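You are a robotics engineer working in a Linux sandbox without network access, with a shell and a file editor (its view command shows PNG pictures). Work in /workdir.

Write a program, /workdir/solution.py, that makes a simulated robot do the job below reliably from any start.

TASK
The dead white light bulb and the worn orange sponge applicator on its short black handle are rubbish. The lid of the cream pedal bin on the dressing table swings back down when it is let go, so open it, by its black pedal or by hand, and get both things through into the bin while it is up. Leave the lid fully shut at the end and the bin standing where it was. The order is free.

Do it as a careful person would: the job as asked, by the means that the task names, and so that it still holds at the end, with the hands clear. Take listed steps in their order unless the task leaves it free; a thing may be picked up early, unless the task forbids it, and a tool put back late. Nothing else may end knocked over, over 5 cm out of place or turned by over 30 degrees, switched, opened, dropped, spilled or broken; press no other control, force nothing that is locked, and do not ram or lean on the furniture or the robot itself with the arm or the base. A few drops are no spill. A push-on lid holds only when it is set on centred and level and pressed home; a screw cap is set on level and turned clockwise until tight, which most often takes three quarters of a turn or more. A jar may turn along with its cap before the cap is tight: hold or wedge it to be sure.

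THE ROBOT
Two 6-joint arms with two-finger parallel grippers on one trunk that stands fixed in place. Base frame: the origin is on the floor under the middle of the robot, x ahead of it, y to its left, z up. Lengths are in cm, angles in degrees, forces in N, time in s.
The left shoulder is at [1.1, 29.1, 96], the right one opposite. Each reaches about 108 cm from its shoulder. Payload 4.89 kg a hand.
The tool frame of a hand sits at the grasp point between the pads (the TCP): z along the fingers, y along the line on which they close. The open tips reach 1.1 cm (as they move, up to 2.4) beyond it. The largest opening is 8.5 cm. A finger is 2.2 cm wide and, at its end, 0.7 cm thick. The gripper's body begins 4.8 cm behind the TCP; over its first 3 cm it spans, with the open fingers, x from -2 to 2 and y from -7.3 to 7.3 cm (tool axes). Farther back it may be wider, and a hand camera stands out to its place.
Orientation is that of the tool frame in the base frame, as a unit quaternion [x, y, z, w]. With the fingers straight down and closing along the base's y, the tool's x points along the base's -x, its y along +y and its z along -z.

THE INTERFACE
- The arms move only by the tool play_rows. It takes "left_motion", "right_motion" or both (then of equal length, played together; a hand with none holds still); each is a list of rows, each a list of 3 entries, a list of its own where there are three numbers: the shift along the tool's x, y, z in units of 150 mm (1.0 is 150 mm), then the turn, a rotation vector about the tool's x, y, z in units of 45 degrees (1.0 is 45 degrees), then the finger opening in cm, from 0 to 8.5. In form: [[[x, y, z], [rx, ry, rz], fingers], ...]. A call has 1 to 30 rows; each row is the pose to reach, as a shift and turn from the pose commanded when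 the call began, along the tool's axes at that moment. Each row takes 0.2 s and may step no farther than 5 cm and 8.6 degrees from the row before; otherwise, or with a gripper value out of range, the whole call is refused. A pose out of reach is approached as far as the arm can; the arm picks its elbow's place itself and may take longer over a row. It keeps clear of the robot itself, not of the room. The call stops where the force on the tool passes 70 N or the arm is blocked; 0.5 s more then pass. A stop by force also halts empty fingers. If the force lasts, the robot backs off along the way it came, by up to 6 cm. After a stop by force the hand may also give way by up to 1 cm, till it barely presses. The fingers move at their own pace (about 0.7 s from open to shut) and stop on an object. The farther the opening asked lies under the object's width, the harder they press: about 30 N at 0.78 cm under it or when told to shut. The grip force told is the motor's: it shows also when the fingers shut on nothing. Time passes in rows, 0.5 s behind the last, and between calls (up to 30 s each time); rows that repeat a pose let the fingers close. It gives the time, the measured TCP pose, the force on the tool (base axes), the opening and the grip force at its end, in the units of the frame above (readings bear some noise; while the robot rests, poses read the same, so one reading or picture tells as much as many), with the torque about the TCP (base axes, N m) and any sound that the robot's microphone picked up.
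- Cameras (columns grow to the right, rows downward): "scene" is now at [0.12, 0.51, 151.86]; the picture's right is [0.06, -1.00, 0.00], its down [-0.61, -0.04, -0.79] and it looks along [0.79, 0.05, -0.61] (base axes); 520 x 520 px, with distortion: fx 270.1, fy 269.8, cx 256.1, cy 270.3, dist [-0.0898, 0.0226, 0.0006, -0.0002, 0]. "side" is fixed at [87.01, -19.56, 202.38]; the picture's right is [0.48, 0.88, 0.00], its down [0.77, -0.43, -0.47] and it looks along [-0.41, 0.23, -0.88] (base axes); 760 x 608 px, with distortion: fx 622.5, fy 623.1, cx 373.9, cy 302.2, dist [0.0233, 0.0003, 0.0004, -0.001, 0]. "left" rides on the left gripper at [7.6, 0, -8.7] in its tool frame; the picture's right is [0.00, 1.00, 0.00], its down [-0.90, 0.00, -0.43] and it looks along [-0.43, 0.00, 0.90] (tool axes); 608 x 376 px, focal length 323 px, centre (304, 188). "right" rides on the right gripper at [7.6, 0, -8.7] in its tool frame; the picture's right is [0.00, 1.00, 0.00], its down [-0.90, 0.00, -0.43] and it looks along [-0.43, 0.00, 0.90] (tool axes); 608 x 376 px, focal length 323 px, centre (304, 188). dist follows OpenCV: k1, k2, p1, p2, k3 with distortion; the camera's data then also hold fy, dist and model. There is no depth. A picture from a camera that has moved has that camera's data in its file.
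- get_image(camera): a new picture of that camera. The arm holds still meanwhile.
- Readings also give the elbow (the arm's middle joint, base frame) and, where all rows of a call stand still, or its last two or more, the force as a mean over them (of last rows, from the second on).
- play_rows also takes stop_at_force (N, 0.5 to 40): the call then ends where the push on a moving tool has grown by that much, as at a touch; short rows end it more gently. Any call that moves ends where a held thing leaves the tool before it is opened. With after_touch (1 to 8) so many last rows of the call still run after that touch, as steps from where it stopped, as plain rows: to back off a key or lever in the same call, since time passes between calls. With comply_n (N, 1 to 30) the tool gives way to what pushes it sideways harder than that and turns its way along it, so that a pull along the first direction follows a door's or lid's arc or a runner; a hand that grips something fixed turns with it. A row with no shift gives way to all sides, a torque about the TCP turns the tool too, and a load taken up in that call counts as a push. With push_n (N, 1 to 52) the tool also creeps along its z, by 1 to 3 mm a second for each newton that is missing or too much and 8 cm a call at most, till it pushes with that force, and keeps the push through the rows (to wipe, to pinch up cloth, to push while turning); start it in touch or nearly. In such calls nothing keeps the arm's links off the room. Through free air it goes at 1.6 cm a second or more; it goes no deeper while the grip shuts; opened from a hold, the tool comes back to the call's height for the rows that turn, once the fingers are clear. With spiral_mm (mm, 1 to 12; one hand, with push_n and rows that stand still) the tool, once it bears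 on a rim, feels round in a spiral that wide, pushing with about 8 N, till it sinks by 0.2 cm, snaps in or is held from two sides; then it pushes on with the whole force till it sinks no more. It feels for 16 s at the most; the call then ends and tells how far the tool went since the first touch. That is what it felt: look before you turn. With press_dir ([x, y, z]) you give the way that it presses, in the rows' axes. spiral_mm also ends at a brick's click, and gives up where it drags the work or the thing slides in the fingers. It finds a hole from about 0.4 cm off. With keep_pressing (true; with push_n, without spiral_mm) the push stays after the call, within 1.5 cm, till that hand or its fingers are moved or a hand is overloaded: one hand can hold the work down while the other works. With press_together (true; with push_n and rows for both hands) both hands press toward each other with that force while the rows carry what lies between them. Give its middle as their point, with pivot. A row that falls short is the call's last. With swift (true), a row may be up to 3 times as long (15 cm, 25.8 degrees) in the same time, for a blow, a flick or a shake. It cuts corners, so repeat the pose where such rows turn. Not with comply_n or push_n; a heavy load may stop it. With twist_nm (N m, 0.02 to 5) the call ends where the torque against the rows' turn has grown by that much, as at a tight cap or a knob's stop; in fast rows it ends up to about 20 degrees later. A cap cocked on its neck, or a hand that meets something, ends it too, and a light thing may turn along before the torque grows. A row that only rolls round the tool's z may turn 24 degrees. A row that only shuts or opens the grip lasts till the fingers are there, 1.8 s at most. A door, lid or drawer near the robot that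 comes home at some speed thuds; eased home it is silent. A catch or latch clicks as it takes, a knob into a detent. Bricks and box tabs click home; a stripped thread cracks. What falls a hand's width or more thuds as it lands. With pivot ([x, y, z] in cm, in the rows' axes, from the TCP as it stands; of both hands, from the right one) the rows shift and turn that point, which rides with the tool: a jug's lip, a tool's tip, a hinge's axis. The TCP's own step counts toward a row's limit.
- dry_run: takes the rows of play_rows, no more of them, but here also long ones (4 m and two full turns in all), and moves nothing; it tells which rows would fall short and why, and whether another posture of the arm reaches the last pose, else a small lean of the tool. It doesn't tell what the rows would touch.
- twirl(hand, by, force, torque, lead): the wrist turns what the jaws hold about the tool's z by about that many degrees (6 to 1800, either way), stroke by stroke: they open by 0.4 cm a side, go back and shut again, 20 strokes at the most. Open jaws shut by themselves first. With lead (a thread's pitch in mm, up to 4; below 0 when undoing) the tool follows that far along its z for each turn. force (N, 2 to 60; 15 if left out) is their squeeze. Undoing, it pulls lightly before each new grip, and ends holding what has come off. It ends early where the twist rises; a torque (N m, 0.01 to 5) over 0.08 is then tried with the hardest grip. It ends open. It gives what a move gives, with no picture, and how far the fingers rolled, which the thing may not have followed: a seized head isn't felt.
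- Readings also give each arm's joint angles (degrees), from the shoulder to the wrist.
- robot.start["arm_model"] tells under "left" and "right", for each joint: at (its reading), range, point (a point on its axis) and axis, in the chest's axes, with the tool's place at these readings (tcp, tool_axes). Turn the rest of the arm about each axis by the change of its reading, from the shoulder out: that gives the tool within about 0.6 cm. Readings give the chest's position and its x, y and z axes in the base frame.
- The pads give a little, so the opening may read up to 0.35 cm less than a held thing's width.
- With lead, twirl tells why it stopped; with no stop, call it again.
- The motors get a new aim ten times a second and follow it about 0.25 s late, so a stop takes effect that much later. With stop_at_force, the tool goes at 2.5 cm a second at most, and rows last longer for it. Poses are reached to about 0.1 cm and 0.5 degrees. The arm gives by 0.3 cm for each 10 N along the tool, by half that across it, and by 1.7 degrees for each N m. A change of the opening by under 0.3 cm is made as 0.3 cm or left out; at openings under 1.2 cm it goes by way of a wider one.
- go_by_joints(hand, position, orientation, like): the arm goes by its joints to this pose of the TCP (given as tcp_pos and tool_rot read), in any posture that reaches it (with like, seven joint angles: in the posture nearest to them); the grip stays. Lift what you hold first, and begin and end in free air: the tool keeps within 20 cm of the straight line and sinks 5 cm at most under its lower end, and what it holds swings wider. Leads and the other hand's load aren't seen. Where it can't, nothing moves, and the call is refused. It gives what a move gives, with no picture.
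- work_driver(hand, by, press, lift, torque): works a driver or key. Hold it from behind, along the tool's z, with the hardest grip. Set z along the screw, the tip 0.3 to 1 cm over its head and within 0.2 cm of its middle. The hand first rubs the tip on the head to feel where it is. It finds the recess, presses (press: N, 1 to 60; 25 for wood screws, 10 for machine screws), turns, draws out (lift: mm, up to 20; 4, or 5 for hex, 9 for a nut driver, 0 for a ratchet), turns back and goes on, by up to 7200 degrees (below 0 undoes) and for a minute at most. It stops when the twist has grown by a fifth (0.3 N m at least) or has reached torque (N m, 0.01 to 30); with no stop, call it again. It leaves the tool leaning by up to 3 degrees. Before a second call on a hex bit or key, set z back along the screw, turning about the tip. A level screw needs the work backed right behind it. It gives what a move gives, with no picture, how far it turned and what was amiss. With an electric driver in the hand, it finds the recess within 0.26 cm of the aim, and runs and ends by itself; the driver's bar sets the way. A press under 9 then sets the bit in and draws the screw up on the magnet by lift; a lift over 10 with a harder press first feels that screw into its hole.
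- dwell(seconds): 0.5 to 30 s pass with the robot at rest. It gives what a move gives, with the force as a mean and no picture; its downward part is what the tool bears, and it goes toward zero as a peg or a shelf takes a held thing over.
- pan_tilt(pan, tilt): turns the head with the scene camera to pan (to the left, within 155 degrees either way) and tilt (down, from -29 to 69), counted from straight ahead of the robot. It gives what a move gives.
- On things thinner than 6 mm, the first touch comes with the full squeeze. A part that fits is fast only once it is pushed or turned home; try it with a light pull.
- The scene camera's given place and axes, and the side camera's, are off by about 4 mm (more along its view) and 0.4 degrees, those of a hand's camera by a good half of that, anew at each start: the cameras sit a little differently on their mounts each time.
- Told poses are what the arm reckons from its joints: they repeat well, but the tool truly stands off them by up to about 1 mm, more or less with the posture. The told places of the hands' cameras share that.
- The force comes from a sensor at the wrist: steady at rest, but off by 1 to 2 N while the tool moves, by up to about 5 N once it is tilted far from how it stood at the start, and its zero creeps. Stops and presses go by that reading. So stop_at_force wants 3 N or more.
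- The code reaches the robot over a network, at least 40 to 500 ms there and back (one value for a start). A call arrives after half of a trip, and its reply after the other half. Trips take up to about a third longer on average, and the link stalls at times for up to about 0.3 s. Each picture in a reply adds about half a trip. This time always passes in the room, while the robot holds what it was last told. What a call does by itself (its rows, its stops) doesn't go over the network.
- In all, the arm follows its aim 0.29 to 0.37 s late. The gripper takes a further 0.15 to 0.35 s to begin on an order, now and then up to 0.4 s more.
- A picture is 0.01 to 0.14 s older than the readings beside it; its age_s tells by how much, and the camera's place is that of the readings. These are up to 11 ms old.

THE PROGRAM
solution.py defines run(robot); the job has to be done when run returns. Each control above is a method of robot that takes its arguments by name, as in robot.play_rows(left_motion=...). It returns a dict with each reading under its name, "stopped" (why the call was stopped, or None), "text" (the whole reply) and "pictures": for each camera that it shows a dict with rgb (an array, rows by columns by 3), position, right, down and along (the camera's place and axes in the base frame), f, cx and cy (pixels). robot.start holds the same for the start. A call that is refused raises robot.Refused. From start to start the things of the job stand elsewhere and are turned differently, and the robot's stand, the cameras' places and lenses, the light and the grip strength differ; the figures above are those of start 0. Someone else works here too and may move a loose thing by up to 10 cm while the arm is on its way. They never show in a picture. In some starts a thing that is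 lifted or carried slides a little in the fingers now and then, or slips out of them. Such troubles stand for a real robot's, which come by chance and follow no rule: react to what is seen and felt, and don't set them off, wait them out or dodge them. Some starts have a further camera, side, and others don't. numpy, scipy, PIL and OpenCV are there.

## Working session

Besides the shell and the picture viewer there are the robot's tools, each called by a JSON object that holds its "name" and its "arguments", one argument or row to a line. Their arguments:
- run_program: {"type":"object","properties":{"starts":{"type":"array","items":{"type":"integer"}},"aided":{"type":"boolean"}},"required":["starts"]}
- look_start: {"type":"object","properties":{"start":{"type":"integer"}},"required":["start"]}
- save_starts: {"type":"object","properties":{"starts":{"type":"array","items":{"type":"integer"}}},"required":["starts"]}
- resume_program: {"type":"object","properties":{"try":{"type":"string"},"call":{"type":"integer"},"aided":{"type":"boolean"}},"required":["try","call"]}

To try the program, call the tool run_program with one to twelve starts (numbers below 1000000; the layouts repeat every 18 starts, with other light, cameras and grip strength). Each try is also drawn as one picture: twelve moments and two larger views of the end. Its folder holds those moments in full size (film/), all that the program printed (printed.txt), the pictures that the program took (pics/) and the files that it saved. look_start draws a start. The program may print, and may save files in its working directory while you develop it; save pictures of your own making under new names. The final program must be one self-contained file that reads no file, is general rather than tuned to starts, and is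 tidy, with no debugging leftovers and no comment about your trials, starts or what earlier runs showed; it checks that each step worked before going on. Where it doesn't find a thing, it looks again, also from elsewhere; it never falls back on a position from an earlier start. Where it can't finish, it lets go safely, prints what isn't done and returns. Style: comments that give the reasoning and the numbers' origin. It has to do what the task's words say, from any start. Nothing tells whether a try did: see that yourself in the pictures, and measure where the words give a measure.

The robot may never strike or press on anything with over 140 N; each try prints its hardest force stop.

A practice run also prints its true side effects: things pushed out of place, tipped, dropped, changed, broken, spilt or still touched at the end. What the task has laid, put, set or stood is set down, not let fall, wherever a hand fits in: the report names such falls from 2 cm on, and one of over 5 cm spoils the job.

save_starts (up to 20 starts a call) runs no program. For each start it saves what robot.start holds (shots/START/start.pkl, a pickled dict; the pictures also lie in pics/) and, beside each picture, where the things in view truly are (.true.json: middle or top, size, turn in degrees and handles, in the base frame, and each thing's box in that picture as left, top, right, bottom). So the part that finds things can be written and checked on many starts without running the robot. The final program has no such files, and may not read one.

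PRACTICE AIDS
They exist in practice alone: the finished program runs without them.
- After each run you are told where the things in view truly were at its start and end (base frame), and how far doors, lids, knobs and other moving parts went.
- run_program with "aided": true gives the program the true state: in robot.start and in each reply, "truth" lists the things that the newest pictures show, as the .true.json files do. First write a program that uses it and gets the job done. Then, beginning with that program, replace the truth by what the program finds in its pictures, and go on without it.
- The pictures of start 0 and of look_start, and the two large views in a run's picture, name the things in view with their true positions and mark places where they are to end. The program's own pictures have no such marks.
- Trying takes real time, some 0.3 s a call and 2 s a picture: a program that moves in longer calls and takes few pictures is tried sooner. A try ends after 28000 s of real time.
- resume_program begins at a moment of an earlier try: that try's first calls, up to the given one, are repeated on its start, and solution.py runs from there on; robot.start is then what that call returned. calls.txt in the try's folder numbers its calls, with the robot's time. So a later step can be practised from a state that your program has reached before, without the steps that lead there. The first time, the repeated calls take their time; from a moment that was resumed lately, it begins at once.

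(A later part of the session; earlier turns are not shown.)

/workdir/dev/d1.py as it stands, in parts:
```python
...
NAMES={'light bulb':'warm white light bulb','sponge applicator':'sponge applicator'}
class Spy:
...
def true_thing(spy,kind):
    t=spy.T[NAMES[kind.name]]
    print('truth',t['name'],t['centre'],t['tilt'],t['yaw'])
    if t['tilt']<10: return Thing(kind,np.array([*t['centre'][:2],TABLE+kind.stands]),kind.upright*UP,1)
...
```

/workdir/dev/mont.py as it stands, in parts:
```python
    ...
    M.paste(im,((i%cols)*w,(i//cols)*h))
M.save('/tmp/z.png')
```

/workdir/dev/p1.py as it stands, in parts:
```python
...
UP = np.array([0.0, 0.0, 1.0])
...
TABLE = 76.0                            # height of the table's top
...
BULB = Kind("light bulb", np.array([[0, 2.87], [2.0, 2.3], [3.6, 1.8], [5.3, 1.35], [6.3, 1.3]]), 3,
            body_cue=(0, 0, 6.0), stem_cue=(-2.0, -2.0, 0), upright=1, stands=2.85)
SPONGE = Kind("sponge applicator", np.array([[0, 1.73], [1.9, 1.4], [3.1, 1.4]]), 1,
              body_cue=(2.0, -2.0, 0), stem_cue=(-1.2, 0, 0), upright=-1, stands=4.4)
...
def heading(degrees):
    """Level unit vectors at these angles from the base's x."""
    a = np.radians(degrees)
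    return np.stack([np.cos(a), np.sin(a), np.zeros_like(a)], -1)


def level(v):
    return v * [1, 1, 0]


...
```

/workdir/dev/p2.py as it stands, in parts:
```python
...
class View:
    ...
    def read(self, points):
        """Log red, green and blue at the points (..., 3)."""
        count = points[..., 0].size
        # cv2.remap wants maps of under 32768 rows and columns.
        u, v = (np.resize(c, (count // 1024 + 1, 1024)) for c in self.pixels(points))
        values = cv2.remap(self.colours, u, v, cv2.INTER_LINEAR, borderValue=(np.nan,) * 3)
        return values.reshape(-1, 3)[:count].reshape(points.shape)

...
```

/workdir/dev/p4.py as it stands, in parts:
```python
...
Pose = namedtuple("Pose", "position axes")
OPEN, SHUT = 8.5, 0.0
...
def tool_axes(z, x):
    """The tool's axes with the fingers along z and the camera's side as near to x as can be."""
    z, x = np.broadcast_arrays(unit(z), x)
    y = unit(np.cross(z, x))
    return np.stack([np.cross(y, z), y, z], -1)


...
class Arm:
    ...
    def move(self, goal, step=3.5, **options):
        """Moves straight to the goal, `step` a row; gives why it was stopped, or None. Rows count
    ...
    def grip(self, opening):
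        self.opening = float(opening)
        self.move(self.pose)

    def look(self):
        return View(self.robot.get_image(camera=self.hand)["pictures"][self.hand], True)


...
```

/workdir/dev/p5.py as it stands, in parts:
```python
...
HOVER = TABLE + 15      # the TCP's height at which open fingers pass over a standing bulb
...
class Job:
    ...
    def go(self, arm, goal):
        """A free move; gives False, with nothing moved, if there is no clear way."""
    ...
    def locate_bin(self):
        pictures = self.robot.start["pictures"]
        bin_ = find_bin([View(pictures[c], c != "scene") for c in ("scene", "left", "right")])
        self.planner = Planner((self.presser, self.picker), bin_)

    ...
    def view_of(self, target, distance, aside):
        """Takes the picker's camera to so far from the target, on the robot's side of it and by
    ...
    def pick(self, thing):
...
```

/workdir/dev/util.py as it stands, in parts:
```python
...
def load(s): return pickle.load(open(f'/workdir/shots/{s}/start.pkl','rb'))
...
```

{"name": "run_program", "arguments": {
  "starts": [1,2,3,5,9,10],
  "aided": true
}}

```text
start 1: the program crashed; ended at 31 s after 19 calls; force stops 0; side effects: bin pedal is still touched; picture: runs/006_start1/film.png
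truly, at the start (base frame, cm): pedal bin lid middle [65.9, 10.9, 112.3], turned to -0.0 degrees (shut 0.0, open 94.0); sponge applicator middle [57.1, -53.1, 79.1], turned -118.0 degrees; pedal bin middle [65.9, 10.8, 93.2], turned -162.0 degrees; warm white light bulb middle [57.0, -39.7, 81.2], turned 85.0 degrees
truly, at the end (base frame, cm): pedal bin lid middle [68.7, 2.1, 123.1], turned to 68.2 degrees (shut 0.0, open 94.0); sponge applicator middle [57.1, -53.1, 79.1], turned -118.0 degrees; pedal bin middle [65.9, 10.8, 93.2], turned -162.0 degrees; warm white light bulb middle [48.6, -38.6, 78.4], turned 80.0 degrees; pedal middle [61.3, 24.9, 77.1], turned to 6.5 degrees (shut 0.0, open 6.0); swatch card middle [76.5, -41.0, 76.0], turned -84.0 degrees; palette lid middle [79.5, -51.5, 77.1], turned to -0.0 degrees (shut 0.0, open 135.0); brush washing bowl middle [90.0, 31.0, 78.6], turned -90.0 degrees; eyeshadow palette middle [79.5, -51.5, 76.4], turned -35.0 degrees; lipstick cap middle [80.0, -62.5, 80.9], turned -90.0 degrees; paper tissue middle [86.7, -31.7, 76.2], its own corners [[80.9, -25.2, 76.2], [78.1, -34.1, 76.0], [92.4, -38.6, 76.0], [95.2, -29.0, 76.0]], 100% lying open; lipstick middle [80.0, -62.5, 79.3], turned -90.0 degrees; eyeshadow pot lid middle [87.6, -50.4, 78.0], turned -90.0 degrees; eyeshadow pot middle [87.6, -50.4, 77.0], turned -90.0 degrees; lipstick cap middle [78.8, -66.5, 80.9], turned -90.0 degrees; lipstick middle [78.8, -66.5, 79.3], turned -90.0 degrees
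truly, parts that move: pedal bin lid turns from 0 (shut) to 94 (open) degrees: -0 at the start, -0 to 68.2 on the way, 68.2 at the end; pedal turns from 0 (shut) to 6 (open) degrees: -0 at the start, -0 to 6.5 on the way, 6.5 at the end; silver hair clip arm turns from 0 (shut) to 24 (open) degrees: -0 at the start, -0 to -0 on the way, -0 at the end; gold hair clip arm turns from 0 (shut) to 24 (open) degrees: -0 at the start, -0 to -0 on the way, -0 at the end; black hair clip arm turns from 0 (shut) to 24 (open) degrees: -0 at the start, -0 to -0 on the way, -0 at the end; palette lid turns from 0 (shut) to 135 (open) degrees: -0 at the start, -0 to -0 on the way, -0 at the end
pedal 83.06 80.04 5.5
pedal 83.06 80.0 13.0
Bin(centre=array([66.  , 10.75,  0.  ]), front=array([-0.27563736,  0.9612617 ,  0.        ])) {'name': 'pedal bin', 'centre': [65.9, 10.8, 93.2], 'size': [25.0, 25.0, 34.5], 'yaw': -162.0, 'tilt': 0, 'foot_top_z': [76.0, 110.5]}
truth warm white light bulb [57.0, -39.7, 81.2] 0 85.0
truth warm white light bulb [57.0, -39.7, 81.2] 0 85.0
truth warm white light bulb [49.2, -38.7, 79.1] 85 81.0
Traceback (most recent call last):
  File "solution.py", line 747, in run
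    if not job.pick(t):
           ~~~~~~~~^^^
  File "solution.py", line 643, in pick
    thing = self.confirm(thing, arm.look())
  File "solution.py", line 736, in confirm
    return t if np.linalg.norm(t.centre-thing.centre)<1 else None
                               ^^^^^^^^
AttributeError: 'NoneType' object has no attribute 'centre'

start 2: the program ran to its end; ended at 174 s after 71 calls; force stops 0; side effects: none; picture: runs/006_start2/film.png
truly, at the start (base frame, cm): pedal bin lid middle [57.4, 14.0, 112.3], turned to -0.0 degrees (shut 0.0, open 94.0); sponge applicator middle [43.7, -36.1, 79.1], turned 76.0 degrees; pedal bin middle [57.5, 13.9, 93.2], turned -140.0 degrees; warm white light bulb middle [62.7, -21.3, 81.2], turned -157.0 degrees
truly, at the end (base frame, cm): pedal bin lid middle [57.4, 14.0, 112.3], turned to -0.0 degrees (shut 0.0, open 94.0); sponge applicator middle [50.2, 9.5, 80.7], turned -112.0 degrees; pedal bin middle [57.5, 13.9, 93.2], turned -140.0 degrees; warm white light bulb middle [63.1, 14.5, 80.8], turned -81.0 degrees
truly, parts that move: pedal bin lid turns from 0 (shut) to 94 (open) degrees: -0 at the start, -0 to 68.2 on the way, -0 at the end; pedal turns from 0 (shut) to 6 (open) degrees: -0 at the start, -0 to 6.5 on the way, -0 at the end; palette lid turns from 0 (shut) to 135 (open) degrees: -0 at the start, -0 to -0 on the way, -0 at the end; mirror light knob turns from 0 (shut) to 120 (open) degrees: 0 at the start, 0 to 0 on the way, 0 at the end; mirror head turns from 0 (shut) to 180 (open) degrees: -0 at the start, -0 to -0 on the way, -0 at the end
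pedal 83.03 80.0 5.6
pedal 83.03 79.95 10.6
Bin(centre=array([57.25, 13.75,  0.  ]), front=array([-0.61566148,  0.78801075,  0.        ])) {'name': 'pedal bin', 'centre': [57.5, 13.9, 93.2], 'size': [25.0, 25.0, 34.5], 'yaw': -140.0, 'tilt': 0, 'foot_top_z': [76.0, 110.5]}
truth warm white light bulb [62.7, -21.3, 81.2] 0 -157.0
truth warm white light bulb [62.7, -21.3, 81.2] 0 -157.0
truth warm white light bulb [62.7, -21.3, 81.2] 0 -157.0
grasp light bulb None 2.62 27.6 [-0.4, 0.8, 2.6]
lifted None 2.62
release [ -3.   0. 111.] [ 0.41  0.11 -0.91] 9.0
entry 2.62
in None 2.62
]]
head pan, tilt: [6.0, 39.4]
peek [ -6.   2. 116.] [ 0.39 -0.3  -0.87] -83.0
truth sponge applicator [43.7, -36.1, 79.1] 0 76.0
truth sponge applicator [43.7, -36.1, 79.1] 0 76.0
truth sponge applicator [43.7, -36.1, 79.1] 0 76.0
grasp sponge applicator None 3.46 27.9 [-0.1, 0.0, 0.7]
lifted None 3.46
release [ -3.   0. 111.] [ 0.41  0.11 -0.91] 9.0
entry 3.38
in None 3.38
 tilt: [6.0, 39.4]
heard: thud
peek [ -6.   2. 116.] [ 0.39 -0.3  -0.87] -83.0
82.62 9.3 ]]
head pan, tilt: [6.0, 39.4]
82.95 9.7 ]]
head pan, tilt: [6.0, 39.4]
83.01 3.2 ]]
head pan, tilt: [6.0, 39.4]
83.22 -0.2 ]]
head pan, tilt: [6.0, 39.4]
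83.52 -0.7 ]]
head pan, tilt: [6.0, 39.4]

start 3: the program ran to its end; ended at 141 s after 68 calls; force stops 0; side effects: none; picture: runs/006_start3/film.png
truly, at the start (base frame, cm): pedal bin lid middle [60.0, 8.9, 112.3], turned to -0.0 degrees (shut 0.0, open 94.0); sponge applicator middle [47.9, -39.1, 79.1], turned -48.0 degrees; pedal bin middle [60.1, 8.9, 93.2], turned -124.0 degrees; warm white light bulb middle [60.5, -42.0, 81.2], turned 108.0 degrees
truly, at the end (base frame, cm): pedal bin lid middle [60.0, 8.9, 112.3], turned to -0.0 degrees (shut 0.0, open 94.0); sponge applicator middle [58.1, 7.6, 81.5], turned -11.0 degrees; pedal bin middle [60.1, 8.9, 93.2], turned -124.0 degrees; warm white light bulb middle [64.0, 13.8, 80.8], turned 177.0 degrees
truly, parts that move: pedal bin lid turns from 0 (shut) to 94 (open) degrees: -0 at the start, -0 to 68.2 on the way, -0 at the end; pedal turns from 0 (shut) to 6 (open) degrees: -0 at the start, -0 to 6.5 on the way, -0 at the end; palette lid turns from 0 (shut) to 135 (open) degrees: -0 at the start, -0 to -0 on the way, -0 at the end; mirror head turns from 0 (shut) to 180 (open) degrees: -0 at the start, -0 to -0 on the way, -0 at the end
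pedal 82.99 79.98 5.8999999999999995
pedal 82.99 79.93 12.2
Bin(centre=array([60.  ,  8.75,  0.  ]), front=array([-0.80901699,  0.58778525,  0.        ])) {'name': 'pedal bin', 'centre': [60.1, 8.9, 93.2], 'size': [25.0, 25.0, 34.5], 'yaw': -124.0, 'tilt': 0, 'foot_top_z': [76.0, 110.5]}
truth warm white light bulb [60.5, -42.0, 81.2] 0 108.0
truth warm white light bulb [60.5, -42.0, 81.2] 0 108.0
truth warm white light bulb [60.5, -42.0, 81.2] 0 108.0
grasp light bulb None 2.71 20.9 [-0.7, -0.5, 1.1]
lifted None 2.71
release [  2.  -1. 109.] [ 0.42 -0.   -0.91] -29.0
entry 2.71
in None 2.71
tilt: [-0.4, 37.8]
heard: thud
peek [ -4.   4. 116.] [ 0.35 -0.34 -0.87] -89.0
truth sponge applicator [47.9, -39.1, 79.1] 0 -48.0
truth sponge applicator [47.9, -39.1, 79.1] 0 -48.0
truth sponge applicator [47.9, -39.1, 79.1] 0 -48.0
grasp sponge applicator None 3.52 20.8 [-0.2, 0.0, 0.7]
lifted None 3.52
release [ -1.  -2. 109.] [ 0.26 -0.   -0.97] 3.0
entry 3.52
in None 3.52
tilt: [-0.4, 37.8]
heard: thud
peek [ -4.   4. 116.] [ 0.35 -0.34 -0.87] -89.0
82.51 8.7 ]
head pan, tilt: [-0.4, 37.8]
82.86 9.4 ]
head pan, tilt: [-0.4, 37.8]
82.98 2.5 ]
head pan, tilt: [-0.4, 37.8]
83.19 0.2 ]
head pan, tilt: [-0.4, 37.8]
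83.48 -0.2 ]
head pan, tilt: [-0.4, 37.8]

start 5: the program ran to its end; ended at 155 s after 72 calls; force stops 0; side effects: none; picture: runs/006_start5/film.png
truly, at the start (base frame, cm): pedal bin lid middle [62.6, 18.5, 112.3], turned to -0.0 degrees (shut 0.0, open 94.0); sponge applicator middle [52.6, -22.2, 79.1], turned -7.0 degrees; pedal bin middle [62.7, 18.5, 93.2], turned -100.0 degrees; warm white light bulb middle [64.9, -24.0, 81.2], turned -78.0 degrees
truly, at the end (base frame, cm): pedal bin lid middle [62.6, 18.5, 112.3], turned to -0.0 degrees (shut 0.0, open 94.0); sponge applicator middle [53.7, 15.6, 80.0], turned -161.0 degrees; pedal bin middle [62.7, 18.5, 93.2], turned -100.0 degrees; warm white light bulb middle [68.8, 19.9, 80.8], turned -78.0 degrees
truly, parts that move: pedal bin lid turns from 0 (shut) to 94 (open) degrees: -0 at the start, -0 to 68.2 on the way, -0 at the end; pedal turns from 0 (shut) to 6 (open) degrees: -0 at the start, -0 to 6.5 on the way, -0 at the end; palette lid turns from 0 (shut) to 135 (open) degrees: -0 at the start, -0 to -0 on the way, -0 at the end; mirror light knob turns from 0 (shut) to 120 (open) degrees: 0 at the start, 0 to 0 on the way, 0 at the end; mirror head turns from 0 (shut) to 180 (open) degrees: -0 at the start, -0 to -0 on the way, -0 at the end
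pedal 83.03 80.01 5.9
pedal 83.03 80.0 12.5
Bin(centre=array([63. , 18.5,  0. ]), front=array([-0.9781476 ,  0.20791169,  0.        ])) {'name': 'pedal bin', 'centre': [62.7, 18.5, 93.2], 'size': [25.0, 25.0, 34.5], 'yaw': -100.0, 'tilt': 0, 'foot_top_z': [76.0, 110.5]}
truth warm white light bulb [64.9, -24.0, 81.2] 0 -78.0
truth warm white light bulb [64.9, -24.0, 81.2] 0 -78.0
truth warm white light bulb [64.9, -24.0, 81.2] 0 -78.0
grasp light bulb None 2.64 19.4 [0.4, 0.6, 1.3]
lifted None 2.64
release [  0.   0. 109.] [ 0.25  0.07 -0.97] 8.0
entry 2.64
in None 2.64
 tilt: [4.4, 33.1]
heard: thud
peek [ -5.   2. 116.] [ 0.43 -0.23 -0.88] -103.0
truth sponge applicator [52.6, -22.2, 79.1] 0 -7.0
truth sponge applicator [52.6, -22.2, 79.1] 0 -7.0
truth sponge applicator [52.6, -22.2, 79.1] 0 -7.0
grasp sponge applicator None 3.48 19.9 [-0.1, 0.9, 1.0]
lifted None 3.48
release [  0.   0. 109.] [ 0.22  0.13 -0.97] 8.0
entry 3.48
in None 3.48
 tilt: [4.4, 33.1]
heard: thud
peek [ -5.   2. 116.] [ 0.43 -0.23 -0.88] -103.0
82.6 9.6 ]]
head pan, tilt: [4.4, 33.1]
82.93 9.9 ]]
head pan, tilt: [4.4, 33.1]
83.03 5.2 ]]
head pan, tilt: [4.4, 33.1]
83.14 0.1 ]]
head pan, tilt: [4.4, 33.1]
83.43 -0.3 ]]
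head pan, tilt: [4.4, 33.1]

start 9: the program ran to its end; ended at 169 s after 74 calls; force stops 0; side effects: none; picture: runs/006_start9/film.png
truly, at the start (base frame, cm): pedal bin lid middle [61.5, 8.4, 112.3], turned to -0.0 degrees (shut 0.0, open 94.0); sponge applicator middle [66.6, -29.5, 79.1], turned -118.0 degrees; pedal bin middle [61.5, 8.3, 93.2], turned -167.0 degrees; warm white light bulb middle [56.6, -40.6, 81.2], turned 37.0 degrees
truly, at the end (base frame, cm): pedal bin lid middle [61.5, 8.4, 112.3], turned to -0.0 degrees (shut 0.0, open 94.0); sponge applicator middle [64.0, 10.9, 80.0], turned -63.0 degrees; pedal bin middle [61.5, 8.3, 93.2], turned -167.0 degrees; warm white light bulb middle [56.0, 1.7, 80.7], turned -115.0 degrees
truly, parts that move: pedal bin lid turns from 0 (shut) to 94 (open) degrees: -0 at the start, -0 to 68.2 on the way, -0 at the end; pedal turns from 0 (shut) to 6 (open) degrees: -0 at the start, -0 to 6.5 on the way, -0 at the end; silver hair clip arm turns from 0 (shut) to 24 (open) degrees: -0 at the start, -0 to -0 on the way, -0 at the end; palette lid turns from 0 (shut) to 135 (open) degrees: -0 at the start, -0 to -0 on the way, -0 at the end; mirror light knob turns from 0 (shut) to 120 (open) degrees: 0 at the start, 0 to 0 on the way, 0 at the end; mirror head turns from 0 (shut) to 180 (open) degrees: -0 at the start, -0 to -0 on the way, -0 at the end
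pedal 82.89 79.91 6.5
pedal 82.89 79.78 10.9
pedal 82.89 79.77 16.2
Bin(centre=array([61.75,  9.  ,  0.  ]), front=array([-0.20791169,  0.9781476 ,  0.        ])) {'name': 'pedal bin', 'centre': [61.5, 8.3, 93.2], 'size': [25.0, 25.0, 34.5], 'yaw': -167.0, 'tilt': 0, 'foot_top_z': [76.0, 110.5]}
truth warm white light bulb [56.6, -40.6, 81.2] 0 37.0
truth warm white light bulb [56.6, -40.6, 81.2] 0 37.0
truth warm white light bulb [56.6, -40.6, 81.2] 0 37.0
grasp light bulb None 2.69 43.8 [0.6, -0.3, 1.9]
lifted None 2.69
release [ -4.   1. 115.] [ 0.71 -0.   -0.71] -5.0
entry 2.69
in None 2.69
tilt: [-5.0, 40.0]
heard: thud
peek [ -4.   3. 120.] [ 0.43 -0.16 -0.89] -125.0
truth sponge applicator [66.6, -29.5, 79.1] 0 -118.0
truth sponge applicator [66.6, -29.5, 79.1] 0 -118.0
truth sponge applicator [66.6, -29.5, 79.1] 0 -118.0
grasp sponge applicator None 3.45 43.7 [0.0, 0.3, 0.9]
lifted None 3.45
release [ -5.   3. 115.] [ 0.25  0.07 -0.97] 7.0
entry 3.45
in None 3.45
[-5.0, 40.0]
heard: thud, thud
peek [ -4.   3. 120.] [ 0.43 -0.16 -0.89] -125.0
82.29 8.6 ]
head pan, tilt: [-5.0, 40.0]
82.65 9.1 ]
head pan, tilt: [-5.0, 40.0]
82.86 7.8 ]
head pan, tilt: [-5.0, 40.0]
82.92 0.1 ]
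head pan, tilt: [-5.0, 40.0]
83.12 -1.0 ]
head pan, tilt: [-5.0, 40.0]

start 10: the program ran to its end; ended at 168 s after 83 calls; force stops 0; side effects: none; picture: runs/006_start10/film.png
truly, at the start (base frame, cm): pedal bin lid middle [71.4, 19.7, 112.3], turned to -0.0 degrees (shut 0.0, open 94.0); sponge applicator middle [61.0, -42.4, 79.1], turned 48.0 degrees; pedal bin middle [71.4, 19.6, 93.2], turned -173.0 degrees; warm white light bulb middle [52.6, -7.9, 81.2], turned -90.0 degrees
truly, at the end (base frame, cm): pedal bin lid middle [71.4, 19.7, 112.3], turned to -0.0 degrees (shut 0.0, open 94.0); sponge applicator middle [66.2, 24.5, 80.0], turned 23.0 degrees; pedal bin middle [71.4, 19.6, 93.2], turned -173.0 degrees; warm white light bulb middle [71.4, 14.1, 80.8], turned 20.0 degrees
truly, parts that move: pedal bin lid turns from 0 (shut) to 94 (open) degrees: -0 at the start, -0 to 68.2 on the way, -0 at the end; pedal turns from 0 (shut) to 6 (open) degrees: -0 at the start, -0 to 6.5 on the way, -0 at the end; silver hair clip arm turns from 0 (shut) to 24 (open) degrees: -0 at the start, -0 to -0 on the way, -0 at the end; gold hair clip arm turns from 0 (shut) to 24 (open) degrees: -0 at the start, -0 to -0 on the way, -0 at the end; black hair clip arm turns from 0 (shut) to 24 (open) degrees: -0 at the start, -0 to -0 on the way, -0 at the end; palette lid turns from 0 (shut) to 135 (open) degrees: -0 at the start, -0 to -0 on the way, -0 at the end
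pedal 83.07 80.04 6.4
pedal 83.07 80.0 12.2
Bin(centre=array([71.25, 19.25,  0.  ]), front=array([-0.10452846,  0.9945219 ,  0.        ])) {'name': 'pedal bin', 'centre': [71.4, 19.6, 93.2], 'size': [25.0, 25.0, 34.5], 'yaw': -173.0, 'tilt': 0, 'foot_top_z': [76.0, 110.5]}
truth warm white light bulb [52.6, -7.9, 81.2] 0 -90.0
truth warm white light bulb [52.6, -7.9, 81.2] 0 -90.0
truth warm white light bulb [53.5, -13.5, 81.3] 0 -91.0
truth warm white light bulb [53.6, -14.2, 81.3] 0 -90.0
truth warm white light bulb [53.6, -14.2, 81.3] 0 -90.0
truth warm white light bulb [53.6, -14.2, 81.3] 0 -90.0
grasp light bulb None 2.68 19.2 [0.1, 0.1, 2.0]
lifted None 2.68
release [ -6.   1. 115.] [ 0.71 -0.   -0.71] 36.0
entry 2.68
in None 2.68
tilt: [-0.2, 38.4]
heard: thud
peek [ -5.   4. 120.] [ 0.63  0.07 -0.77] -160.0
truth sponge applicator [61.0, -42.4, 79.1] 0 48.0
truth sponge applicator [61.0, -42.4, 79.1] 0 48.0
truth sponge applicator [61.0, -42.4, 79.1] 0 48.0
grasp sponge applicator None 3.44 19.9 [1.3, 0.2, 2.3]
lifted None 3.44
release [ -4.   4. 117.] [ 0.41  0.11 -0.91] 7.0
entry 3.44
in None 3.44
tilt: [-0.2, 38.4]
heard: thud
peek [ -5.   4. 120.] [ 0.63  0.07 -0.77] -160.0
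82.69 8.6 ]
head pan, tilt: [-0.2, 38.4]
83.03 8.8 ]
head pan, tilt: [-0.2, 38.4]
83.05 1.7 ]
head pan, tilt: [-0.2, 38.4]
83.25 -1.2 ]
head pan, tilt: [-0.2, 38.4]
83.53 -1.1 ]
head pan, tilt: [-0.2, 38.4]
```

```bash
cd /workdir; ls runs runs/006_start2 runs/006_start2/pics | head -70; cat runs/006_start1/calls.txt; cat > dev/logs.py <<'E'
import pickle,glob,cv2,numpy as np
def logs(pat='/workdir/runs/*/log.pkl'):
    for f in sorted(glob.glob(pat)):
        L=pickle.load(open(f,'rb'))
        for i,(tag,cam,p,T) in enumerate(L):
            p=dict(p); p['rgb']=cv2.imdecode(p['rgb'],1); L[i]=(tag,cam,p,T)
        yield f.split('/')[-2],L
def sheet(items,cols,sc,out='/tmp/z.png'):
    w,h=int(608*sc),int(376*sc); M=np.zeros((h*((len(items)+cols-1)//cols),w*cols,3),np.uint8)
    for i,(name,im) in enumerate(items):
        k=min(w/im.shape[1],h/im.shape[0]); im=cv2.resize(np.ascontiguousarray(im),None,fx=k,fy=k,interpolation=cv2.INTER_AREA if k<1 else cv2.INTER_CUBIC)[:h,:w]
        cv2.putText(im,name,(3,12),0,0.4,(0,255,0)); M[(i//cols)*h:(i//cols)*h+im.shape[0],(i%cols)*w:(i%cols)*w+im.shape[1]]=im
    cv2.imwrite(out,M[...,::-1])
E
cd dev; python3 - <<'E'
from logs import *
sheet([(n,p['rgb']) for n,L in logs() for tag,c,p,T in L if tag=='inside'],3,0.8)
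sheet([(n+tag,p['rgb']) for n,L in logs('/workdir/runs/006_start[12]/log.pkl') for tag,c,p,T in L if tag in('survey','near','hover')][:12],3,0.8,'/tmp/y.png')
E
```

```text
runs:
002_start0
003_start0
006_start1
006_start10
006_start2
006_start3
006_start5
006_start9

runs/006_start2:
calls.txt
film
film.png
log.pkl
pics
printed.txt
solution.py

runs/006_start2/pics:
000_left.json
000_left.png
000_right.json
000_right.png
000_scene.json
000_scene.png
000_side.json
000_side.png
002_left.json
002_left.png
011_scene.json
011_scene.png
013_right.json
013_right.png
016_right.json
016_right.png
018_right.json
018_right.png
021_right.json
021_right.png
023_right.json
023_right.png
042_right.json
042_right.png
047_right.json
047_right.png
050_right.json
050_right.png
052_right.json
052_right.png
055_right.json
055_right.png
057_right.json
057_right.png
073_right.json
073_right.png
092_left.json
092_left.png
093_scene.json
093_scene.png
1 4.4 s play_rows
2 4.5 s get_image
3 7.7 s play_rows
4 9.7 s play_rows
5 12.3 s play_rows
6 15.8 s play_rows
7 17.0 s play_rows
8 18.2 s play_rows
9 18.4 s get_image
10 21.3 s play_rows
11 21.5 s get_image
12 23.6 s play_rows
13 23.8 s get_image
14 25.9 s play_rows
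15 26.1 s get_image
16 28.4 s play_rows
17 28.6 s get_image
18 30.3 s play_rows
19 30.4 s get_image
```

View /tmp/z.png

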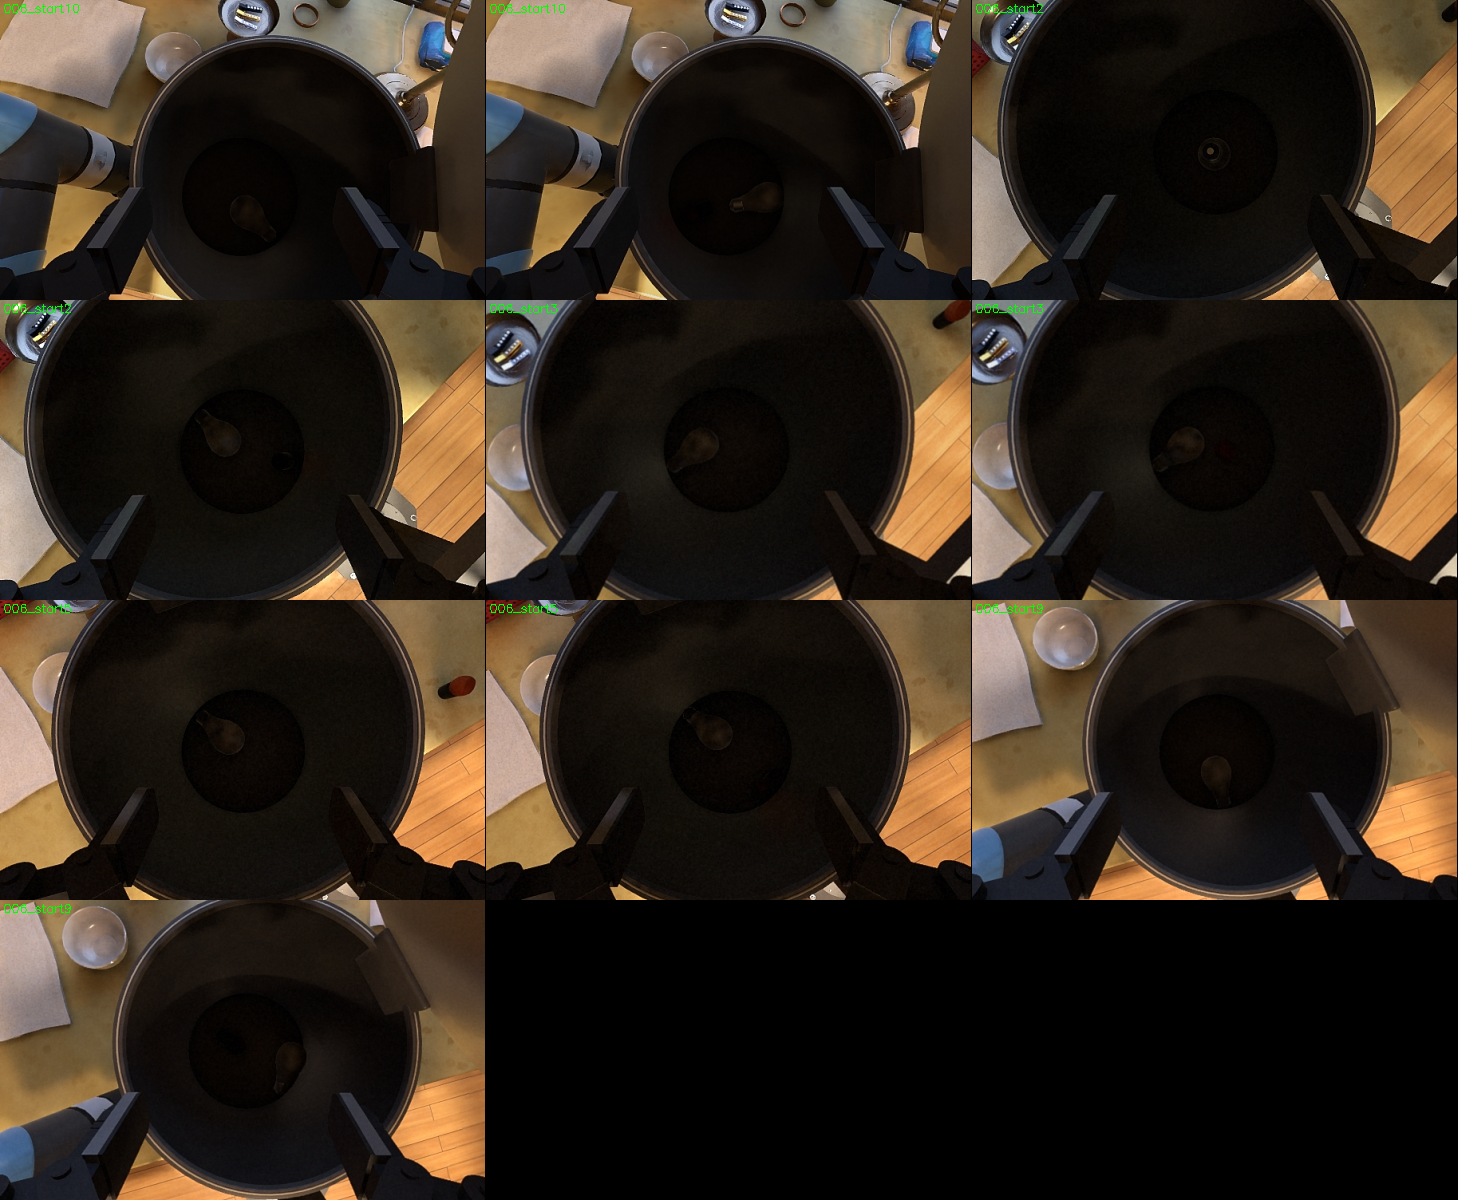

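View /tmp/y.png

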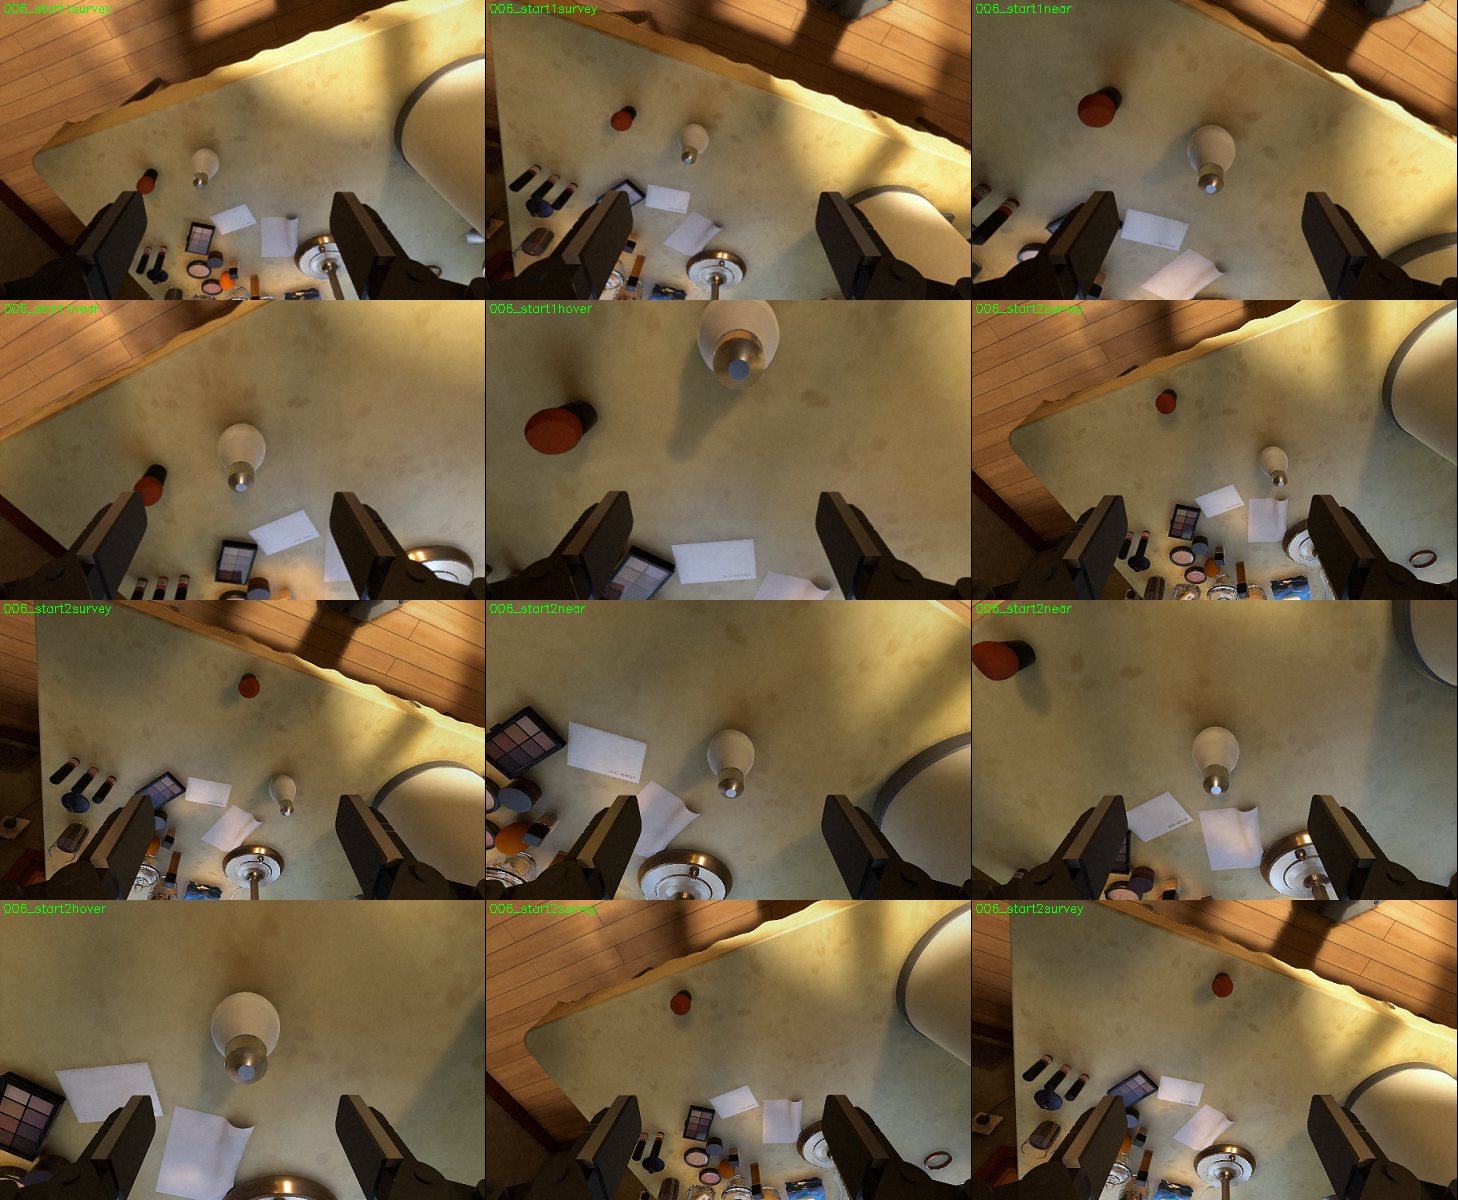

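View /workdir/runs/006_start1/film.png

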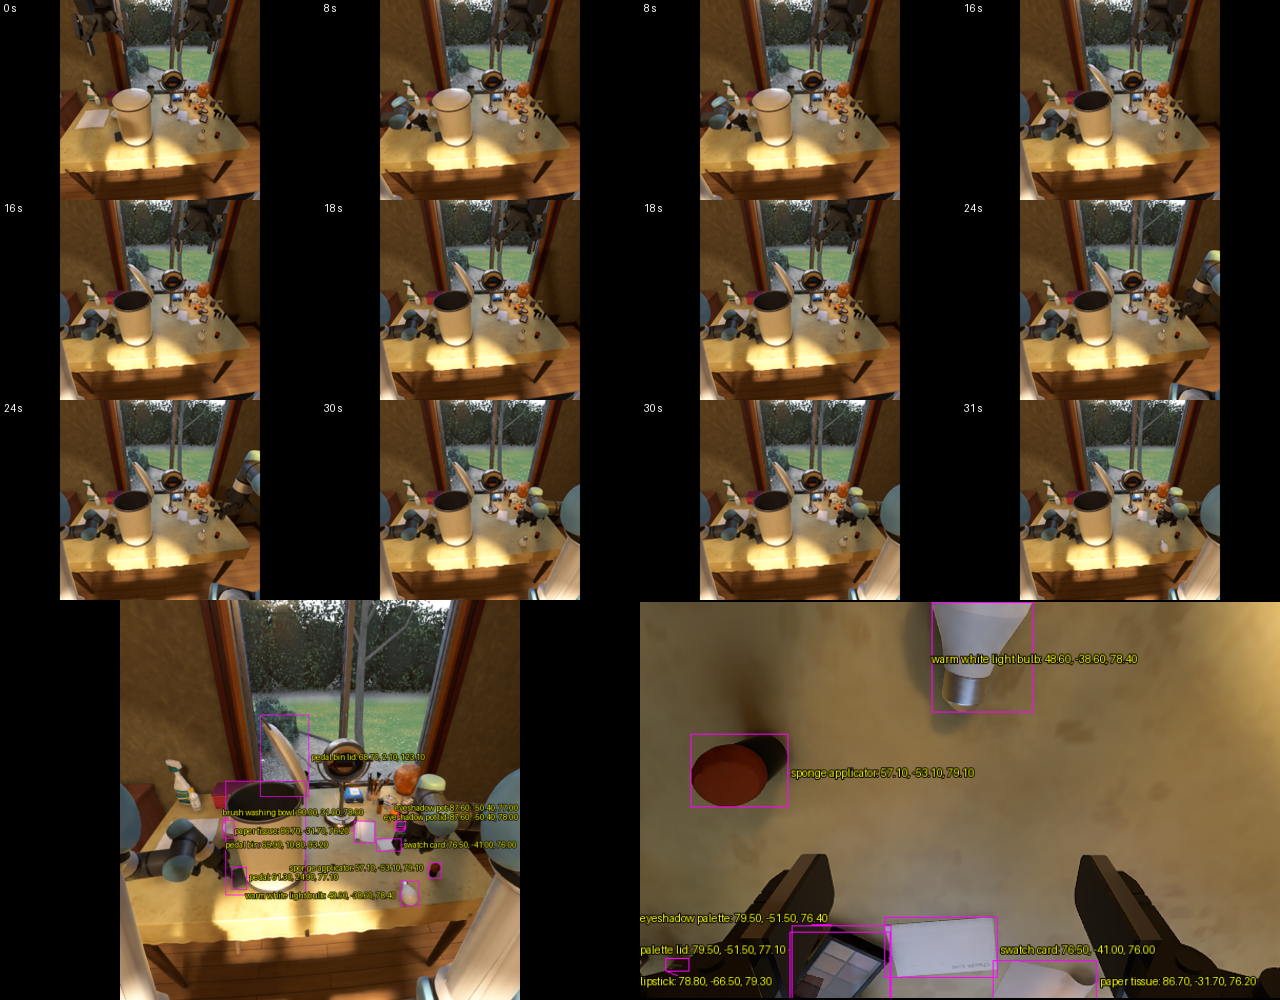

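```bash
cd /workdir/dev; ls ../runs/006_start1/film ../runs/006_start1/pics; python3 - <<'E'
from logs import *
for n,L in logs('/workdir/runs/006_start1*/log.pkl'):
    for tag,c,p,T in L: print(n,tag,c,np.round(p['position'],1),p.get('age_s'),T.get('warm white light bulb'))
E
```

```text
../runs/006_start1/film:
00_0s.png
01_8s.png
02_8s.png
03_16s.png
04_16s.png
05_18s.png
06_18s.png
07_24s.png
08_24s.png
09_30s.png
10_30s.png
11_31s.png

../runs/006_start1/pics:
000_left.json
000_left.png
000_right.json
000_right.png
000_scene.json
000_scene.png
000_side.json
000_side.png
002_left.json
002_left.png
011_scene.json
011_scene.png
013_right.json
013_right.png
016_right.json
016_right.png
018_right.json
018_right.png
020_right.json
020_right.png
023_right.json
023_right.png
006_start1 bin left [ 55.2  48.9 128.2] 0.088 {'name': 'warm white light bulb', 'centre': [57.0, -39.7, 81.2], 'size': [5.8, 5.8, 10.5], 'yaw': 85.0, 'tilt': 0, 'foot_top_z': [76.0, 86.5]}
006_start1 open scene [  0.2  -0.8 152.3] 0.09 {'name': 'warm white light bulb', 'centre': [57.0, -39.7, 81.2], 'size': [5.8, 5.8, 10.5], 'yaw': 85.0, 'tilt': 0, 'foot_top_z': [76.0, 86.5]}
006_start1 survey right [ 32.2 -22.6 123.7] 0.076 {'name': 'warm white light bulb', 'centre': [57.0, -39.7, 81.2], 'size': [5.8, 5.8, 10.5], 'yaw': 85.0, 'tilt': 0, 'foot_top_z': [76.0, 86.5]}
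006_start1 survey right [ 32.1 -41.3 123.6] 0.078 {'name': 'warm white light bulb', 'centre': [57.0, -39.7, 81.2], 'size': [5.8, 5.8, 10.5], 'yaw': 85.0, 'tilt': 0, 'foot_top_z': [76.0, 86.5]}
006_start1 near right [ 42.6 -46.5 106.5] 0.08 {'name': 'warm white light bulb', 'centre': [57.0, -39.7, 81.2], 'size': [5.8, 5.8, 10.5], 'yaw': 85.0, 'tilt': 0, 'foot_top_z': [76.0, 86.5]}
006_start1 near right [ 42.5 -32.9 106.4] 0.106 {'name': 'warm white light bulb', 'centre': [57.0, -39.7, 81.2], 'size': [5.8, 5.8, 10.5], 'yaw': 85.0, 'tilt': 0, 'foot_top_z': [76.0, 86.5]}
006_start1 hover right [ 49.4 -39.8  99.6] 0.087 {'name': 'warm white light bulb', 'centre': [49.2, -38.7, 79.1], 'size': [5.8, 5.8, 10.5], 'yaw': 81.0, 'tilt': 85, 'foot_top_z': [75.6, 82.5]}
006_start10 bin left [ 67.3  58.6 128.1] 0.095 {'name': 'warm white light bulb', 'centre': [52.6, -7.9, 81.2], 'size': [5.8, 5.8, 10.5], 'yaw': -90.0, 'tilt': 0, 'foot_top_z': [76.0, 86.5]}
006_start10 open scene [  0.   -0.  151.8] 0.097 {'name': 'warm white light bulb', 'centre': [52.6, -7.9, 81.2], 'size': [5.8, 5.8, 10.5], 'yaw': -90.0, 'tilt': 0, 'foot_top_z': [76.0, 86.5]}
006_start10 survey right [ 32.2 -22.5 123.6] 0.11 {'name': 'warm white light bulb', 'centre': [52.6, -7.9, 81.2], 'size': [5.8, 5.8, 10.5], 'yaw': -90.0, 'tilt': 0, 'foot_top_z': [76.0, 86.5]}
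006_start10 survey right [ 32.2 -41.4 123.6] 0.11 {'name': 'warm white light bulb', 'centre': [52.6, -7.9, 81.2], 'size': [5.8, 5.8, 10.5], 'yaw': -90.0, 'tilt': 0, 'foot_top_z': [76.0, 86.5]}
006_start10 near right [ 38.1 -14.6 106.5] 0.129 {'name': 'warm white light bulb', 'centre': [52.6, -7.9, 81.2], 'size': [5.8, 5.8, 10.5], 'yaw': -90.0, 'tilt': 0, 'foot_top_z': [76.0, 86.5]}
006_start10 near right [ 38.2  -1.2 106.6] 0.126 {'name': 'warm white light bulb', 'centre': [52.6, -7.9, 81.2], 'size': [5.8, 5.8, 10.5], 'yaw': -90.0, 'tilt': 0, 'foot_top_z': [76.0, 86.5]}
006_start10 hover right [45.2 -8.  99.7] 0.111 {'name': 'warm white light bulb', 'centre': [53.5, -13.5, 81.3], 'size': [5.8, 5.8, 10.5], 'yaw': -91.0, 'tilt': 0, 'foot_top_z': [76.0, 86.5]}
006_start10 survey right [ 32.1 -22.6 123.5] 0.116 {'name': 'warm white light bulb', 'centre': [53.6, -14.2, 81.3], 'size': [5.8, 5.8, 10.5], 'yaw': -90.0, 'tilt': 0, 'foot_top_z': [76.0, 86.5]}
006_start10 survey right [ 32.3 -41.4 123.6] 0.126 {'name': 'warm white light bulb', 'centre': [53.6, -14.2, 81.3], 'size': [5.8, 5.8, 10.5], 'yaw': -90.0, 'tilt': 0, 'foot_top_z': [76.0, 86.5]}
006_start10 near right [ 39.2 -20.9 106.5] 0.121 {'name': 'warm white light bulb', 'centre': [53.6, -14.2, 81.3], 'size': [5.8, 5.8, 10.5], 'yaw': -90.0, 'tilt': 0, 'foot_top_z': [76.0, 86.5]}
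006_start10 near right [ 39.1  -7.5 106.6] 0.118 {'name': 'warm white light bulb', 'centre': [53.6, -14.2, 81.3], 'size': [5.8, 5.8, 10.5], 'yaw': -90.0, 'tilt': 0, 'foot_top_z': [76.0, 86.5]}
006_start10 hover right [ 46.  -14.2  99.6] 0.113 {'name': 'warm white light bulb', 'centre': [53.6, -14.2, 81.3], 'size': [5.8, 5.8, 10.5], 'yaw': -90.0, 'tilt': 0, 'foot_top_z': [76.0, 86.5]}
006_start10 inside right [ 66.6  24.8 130.8] 0.123 {'name': 'warm white light bulb', 'centre': [67.1, 16.1, 80.8], 'size': [5.8, 5.8, 10.5], 'yaw': 100.0, 'tilt': 100, 'foot_top_z': [76.7, 85.0]}
006_start10 survey right [ 32.2 -22.6 123.5] 0.108 {'name': 'warm white light bulb', 'centre': [67.1, 16.1, 80.8], 'size': [5.8, 5.8, 10.5], 'yaw': 100.0, 'tilt': 100, 'foot_top_z': [76.7, 85.0]}
006_start10 survey right [ 32.2 -41.4 123.6] 0.115 {'name': 'warm white light bulb', 'centre': [67.1, 16.1, 80.8], 'size': [5.8, 5.8, 10.5], 'yaw': 100.0, 'tilt': 100, 'foot_top_z': [76.7, 85.0]}
006_start10 near right [ 46.5 -49.2 108.2] 0.121 {'name': 'warm white light bulb', 'centre': [67.1, 16.1, 80.8], 'size': [5.8, 5.8, 10.5], 'yaw': 100.0, 'tilt': 100, 'foot_top_z': [76.7, 85.0]}
006_start10 near right [ 46.4 -35.6 108. ] 0.105 {'name': 'warm white light bulb', 'centre': [67.1, 16.1, 80.8], 'size': [5.8, 5.8, 10.5], 'yaw': 100.0, 'tilt': 100, 'foot_top_z': [76.7, 85.0]}
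006_start10 hover right [ 53.5 -42.4  99.7] 0.123 {'name': 'warm white light bulb', 'centre': [67.1, 16.1, 80.8], 'size': [5.8, 5.8, 10.5], 'yaw': 100.0, 'tilt': 100, 'foot_top_z': [76.7, 85.0]}
006_start10 inside right [ 66.7  24.8 130.9] 0.128 {'name': 'warm white light bulb', 'centre': [71.4, 14.1, 80.8], 'size': [5.8, 5.8, 10.5], 'yaw': 20.0, 'tilt': 100, 'foot_top_z': [75.9, 85.8]}
006_start10 shut left [ 67.3  58.4 128.2] 0.102 {'name': 'warm white light bulb', 'centre': [71.4, 14.1, 80.8], 'size': [5.8, 5.8, 10.5], 'yaw': 20.0, 'tilt': 100, 'foot_top_z': [75.9, 85.8]}
006_start10 shut scene [ 1.000e-01 -0.000e+00  1.518e+02] 0.115 {'name': 'warm white light bulb', 'centre': [71.4, 14.1, 80.8], 'size': [5.8, 5.8, 10.5], 'yaw': 20.0, 'tilt': 100, 'foot_top_z': [75.9, 85.8]}
```

```bash
cd /workdir/dev; python3 - <<'E'
s=open('d1.py').read().split('def run')[0]
open('spy.py','w').write(s)
open('d2.py','w').write('''
def run(robot):
    spy=Spy(robot); job=Job(spy); arm=job.picker
    rng=np.random.default_rng(int(abs(spy.T['pedal bin']['centre'][0]*100+robot.start['pictures']['scene']['position'][2]*1000)))
    try:
        job.locate_bin()
        def confirm(thing,view):
            t=true_thing(spy,thing.kind)
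            return t if t and np.linalg.norm(t.centre-thing.centre)<1 else None
        job.confirm=confirm
        def survey():
            spy.tag='survey'
            for a in (-20,20): job.view_of(np.array([58,-32,TABLE]),55,a)
        survey()
        for kind in (BULB,SPONGE):
            for attempt in range(2):
                t=true_thing(spy,kind)
                if t is None: break
                spy.tag='near'
                for a in (25,-25): job.view_of(t.centre,32,a)
                t=true_thing(spy,kind); spy.tag='hover'
                if t is None: break
                ok=job.pick(t)
                if ok:
                    p=arm.pose; d=rng.uniform(0,360)
                    R=Rotation.from_rotvec(heading(d)*35,degrees=True).as_matrix()
                    arm.move(Pose(p.position-6.5*UP,R@p.axes))
                    arm.load=arm.load[:0]; arm.grip(OPEN); print(job.readings['text'][-30:]); arm.move(Pose(p.position+5*UP,p.axes))
                    break
                arm.grip(OPEN)
        robot.dwell(seconds=3)
        survey()
        for kind in (BULB,SPONGE):
            spy.tag='near'; c=np.array(spy.T[NAMES[kind.name]]['centre'])
            if c[2]<70: continue
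            for a in (25,-25): job.view_of(c,32,a)
            spy.tag='hover'; c=np.array(spy.T[NAMES[kind.name]]['centre'])
            job.go(arm,Pose(level(c)+HOVER*UP,tool_axes(-UP,heading(rng.uniform(110,250))))); arm.look()
    finally:
        pickle.dump(spy.log,open('log.pkl','wb'))
''')
E
cat p1.py p2.py p3.py p4.py p5.py spy.py d2.py > ../solution.py
```

```text
(no output)
```

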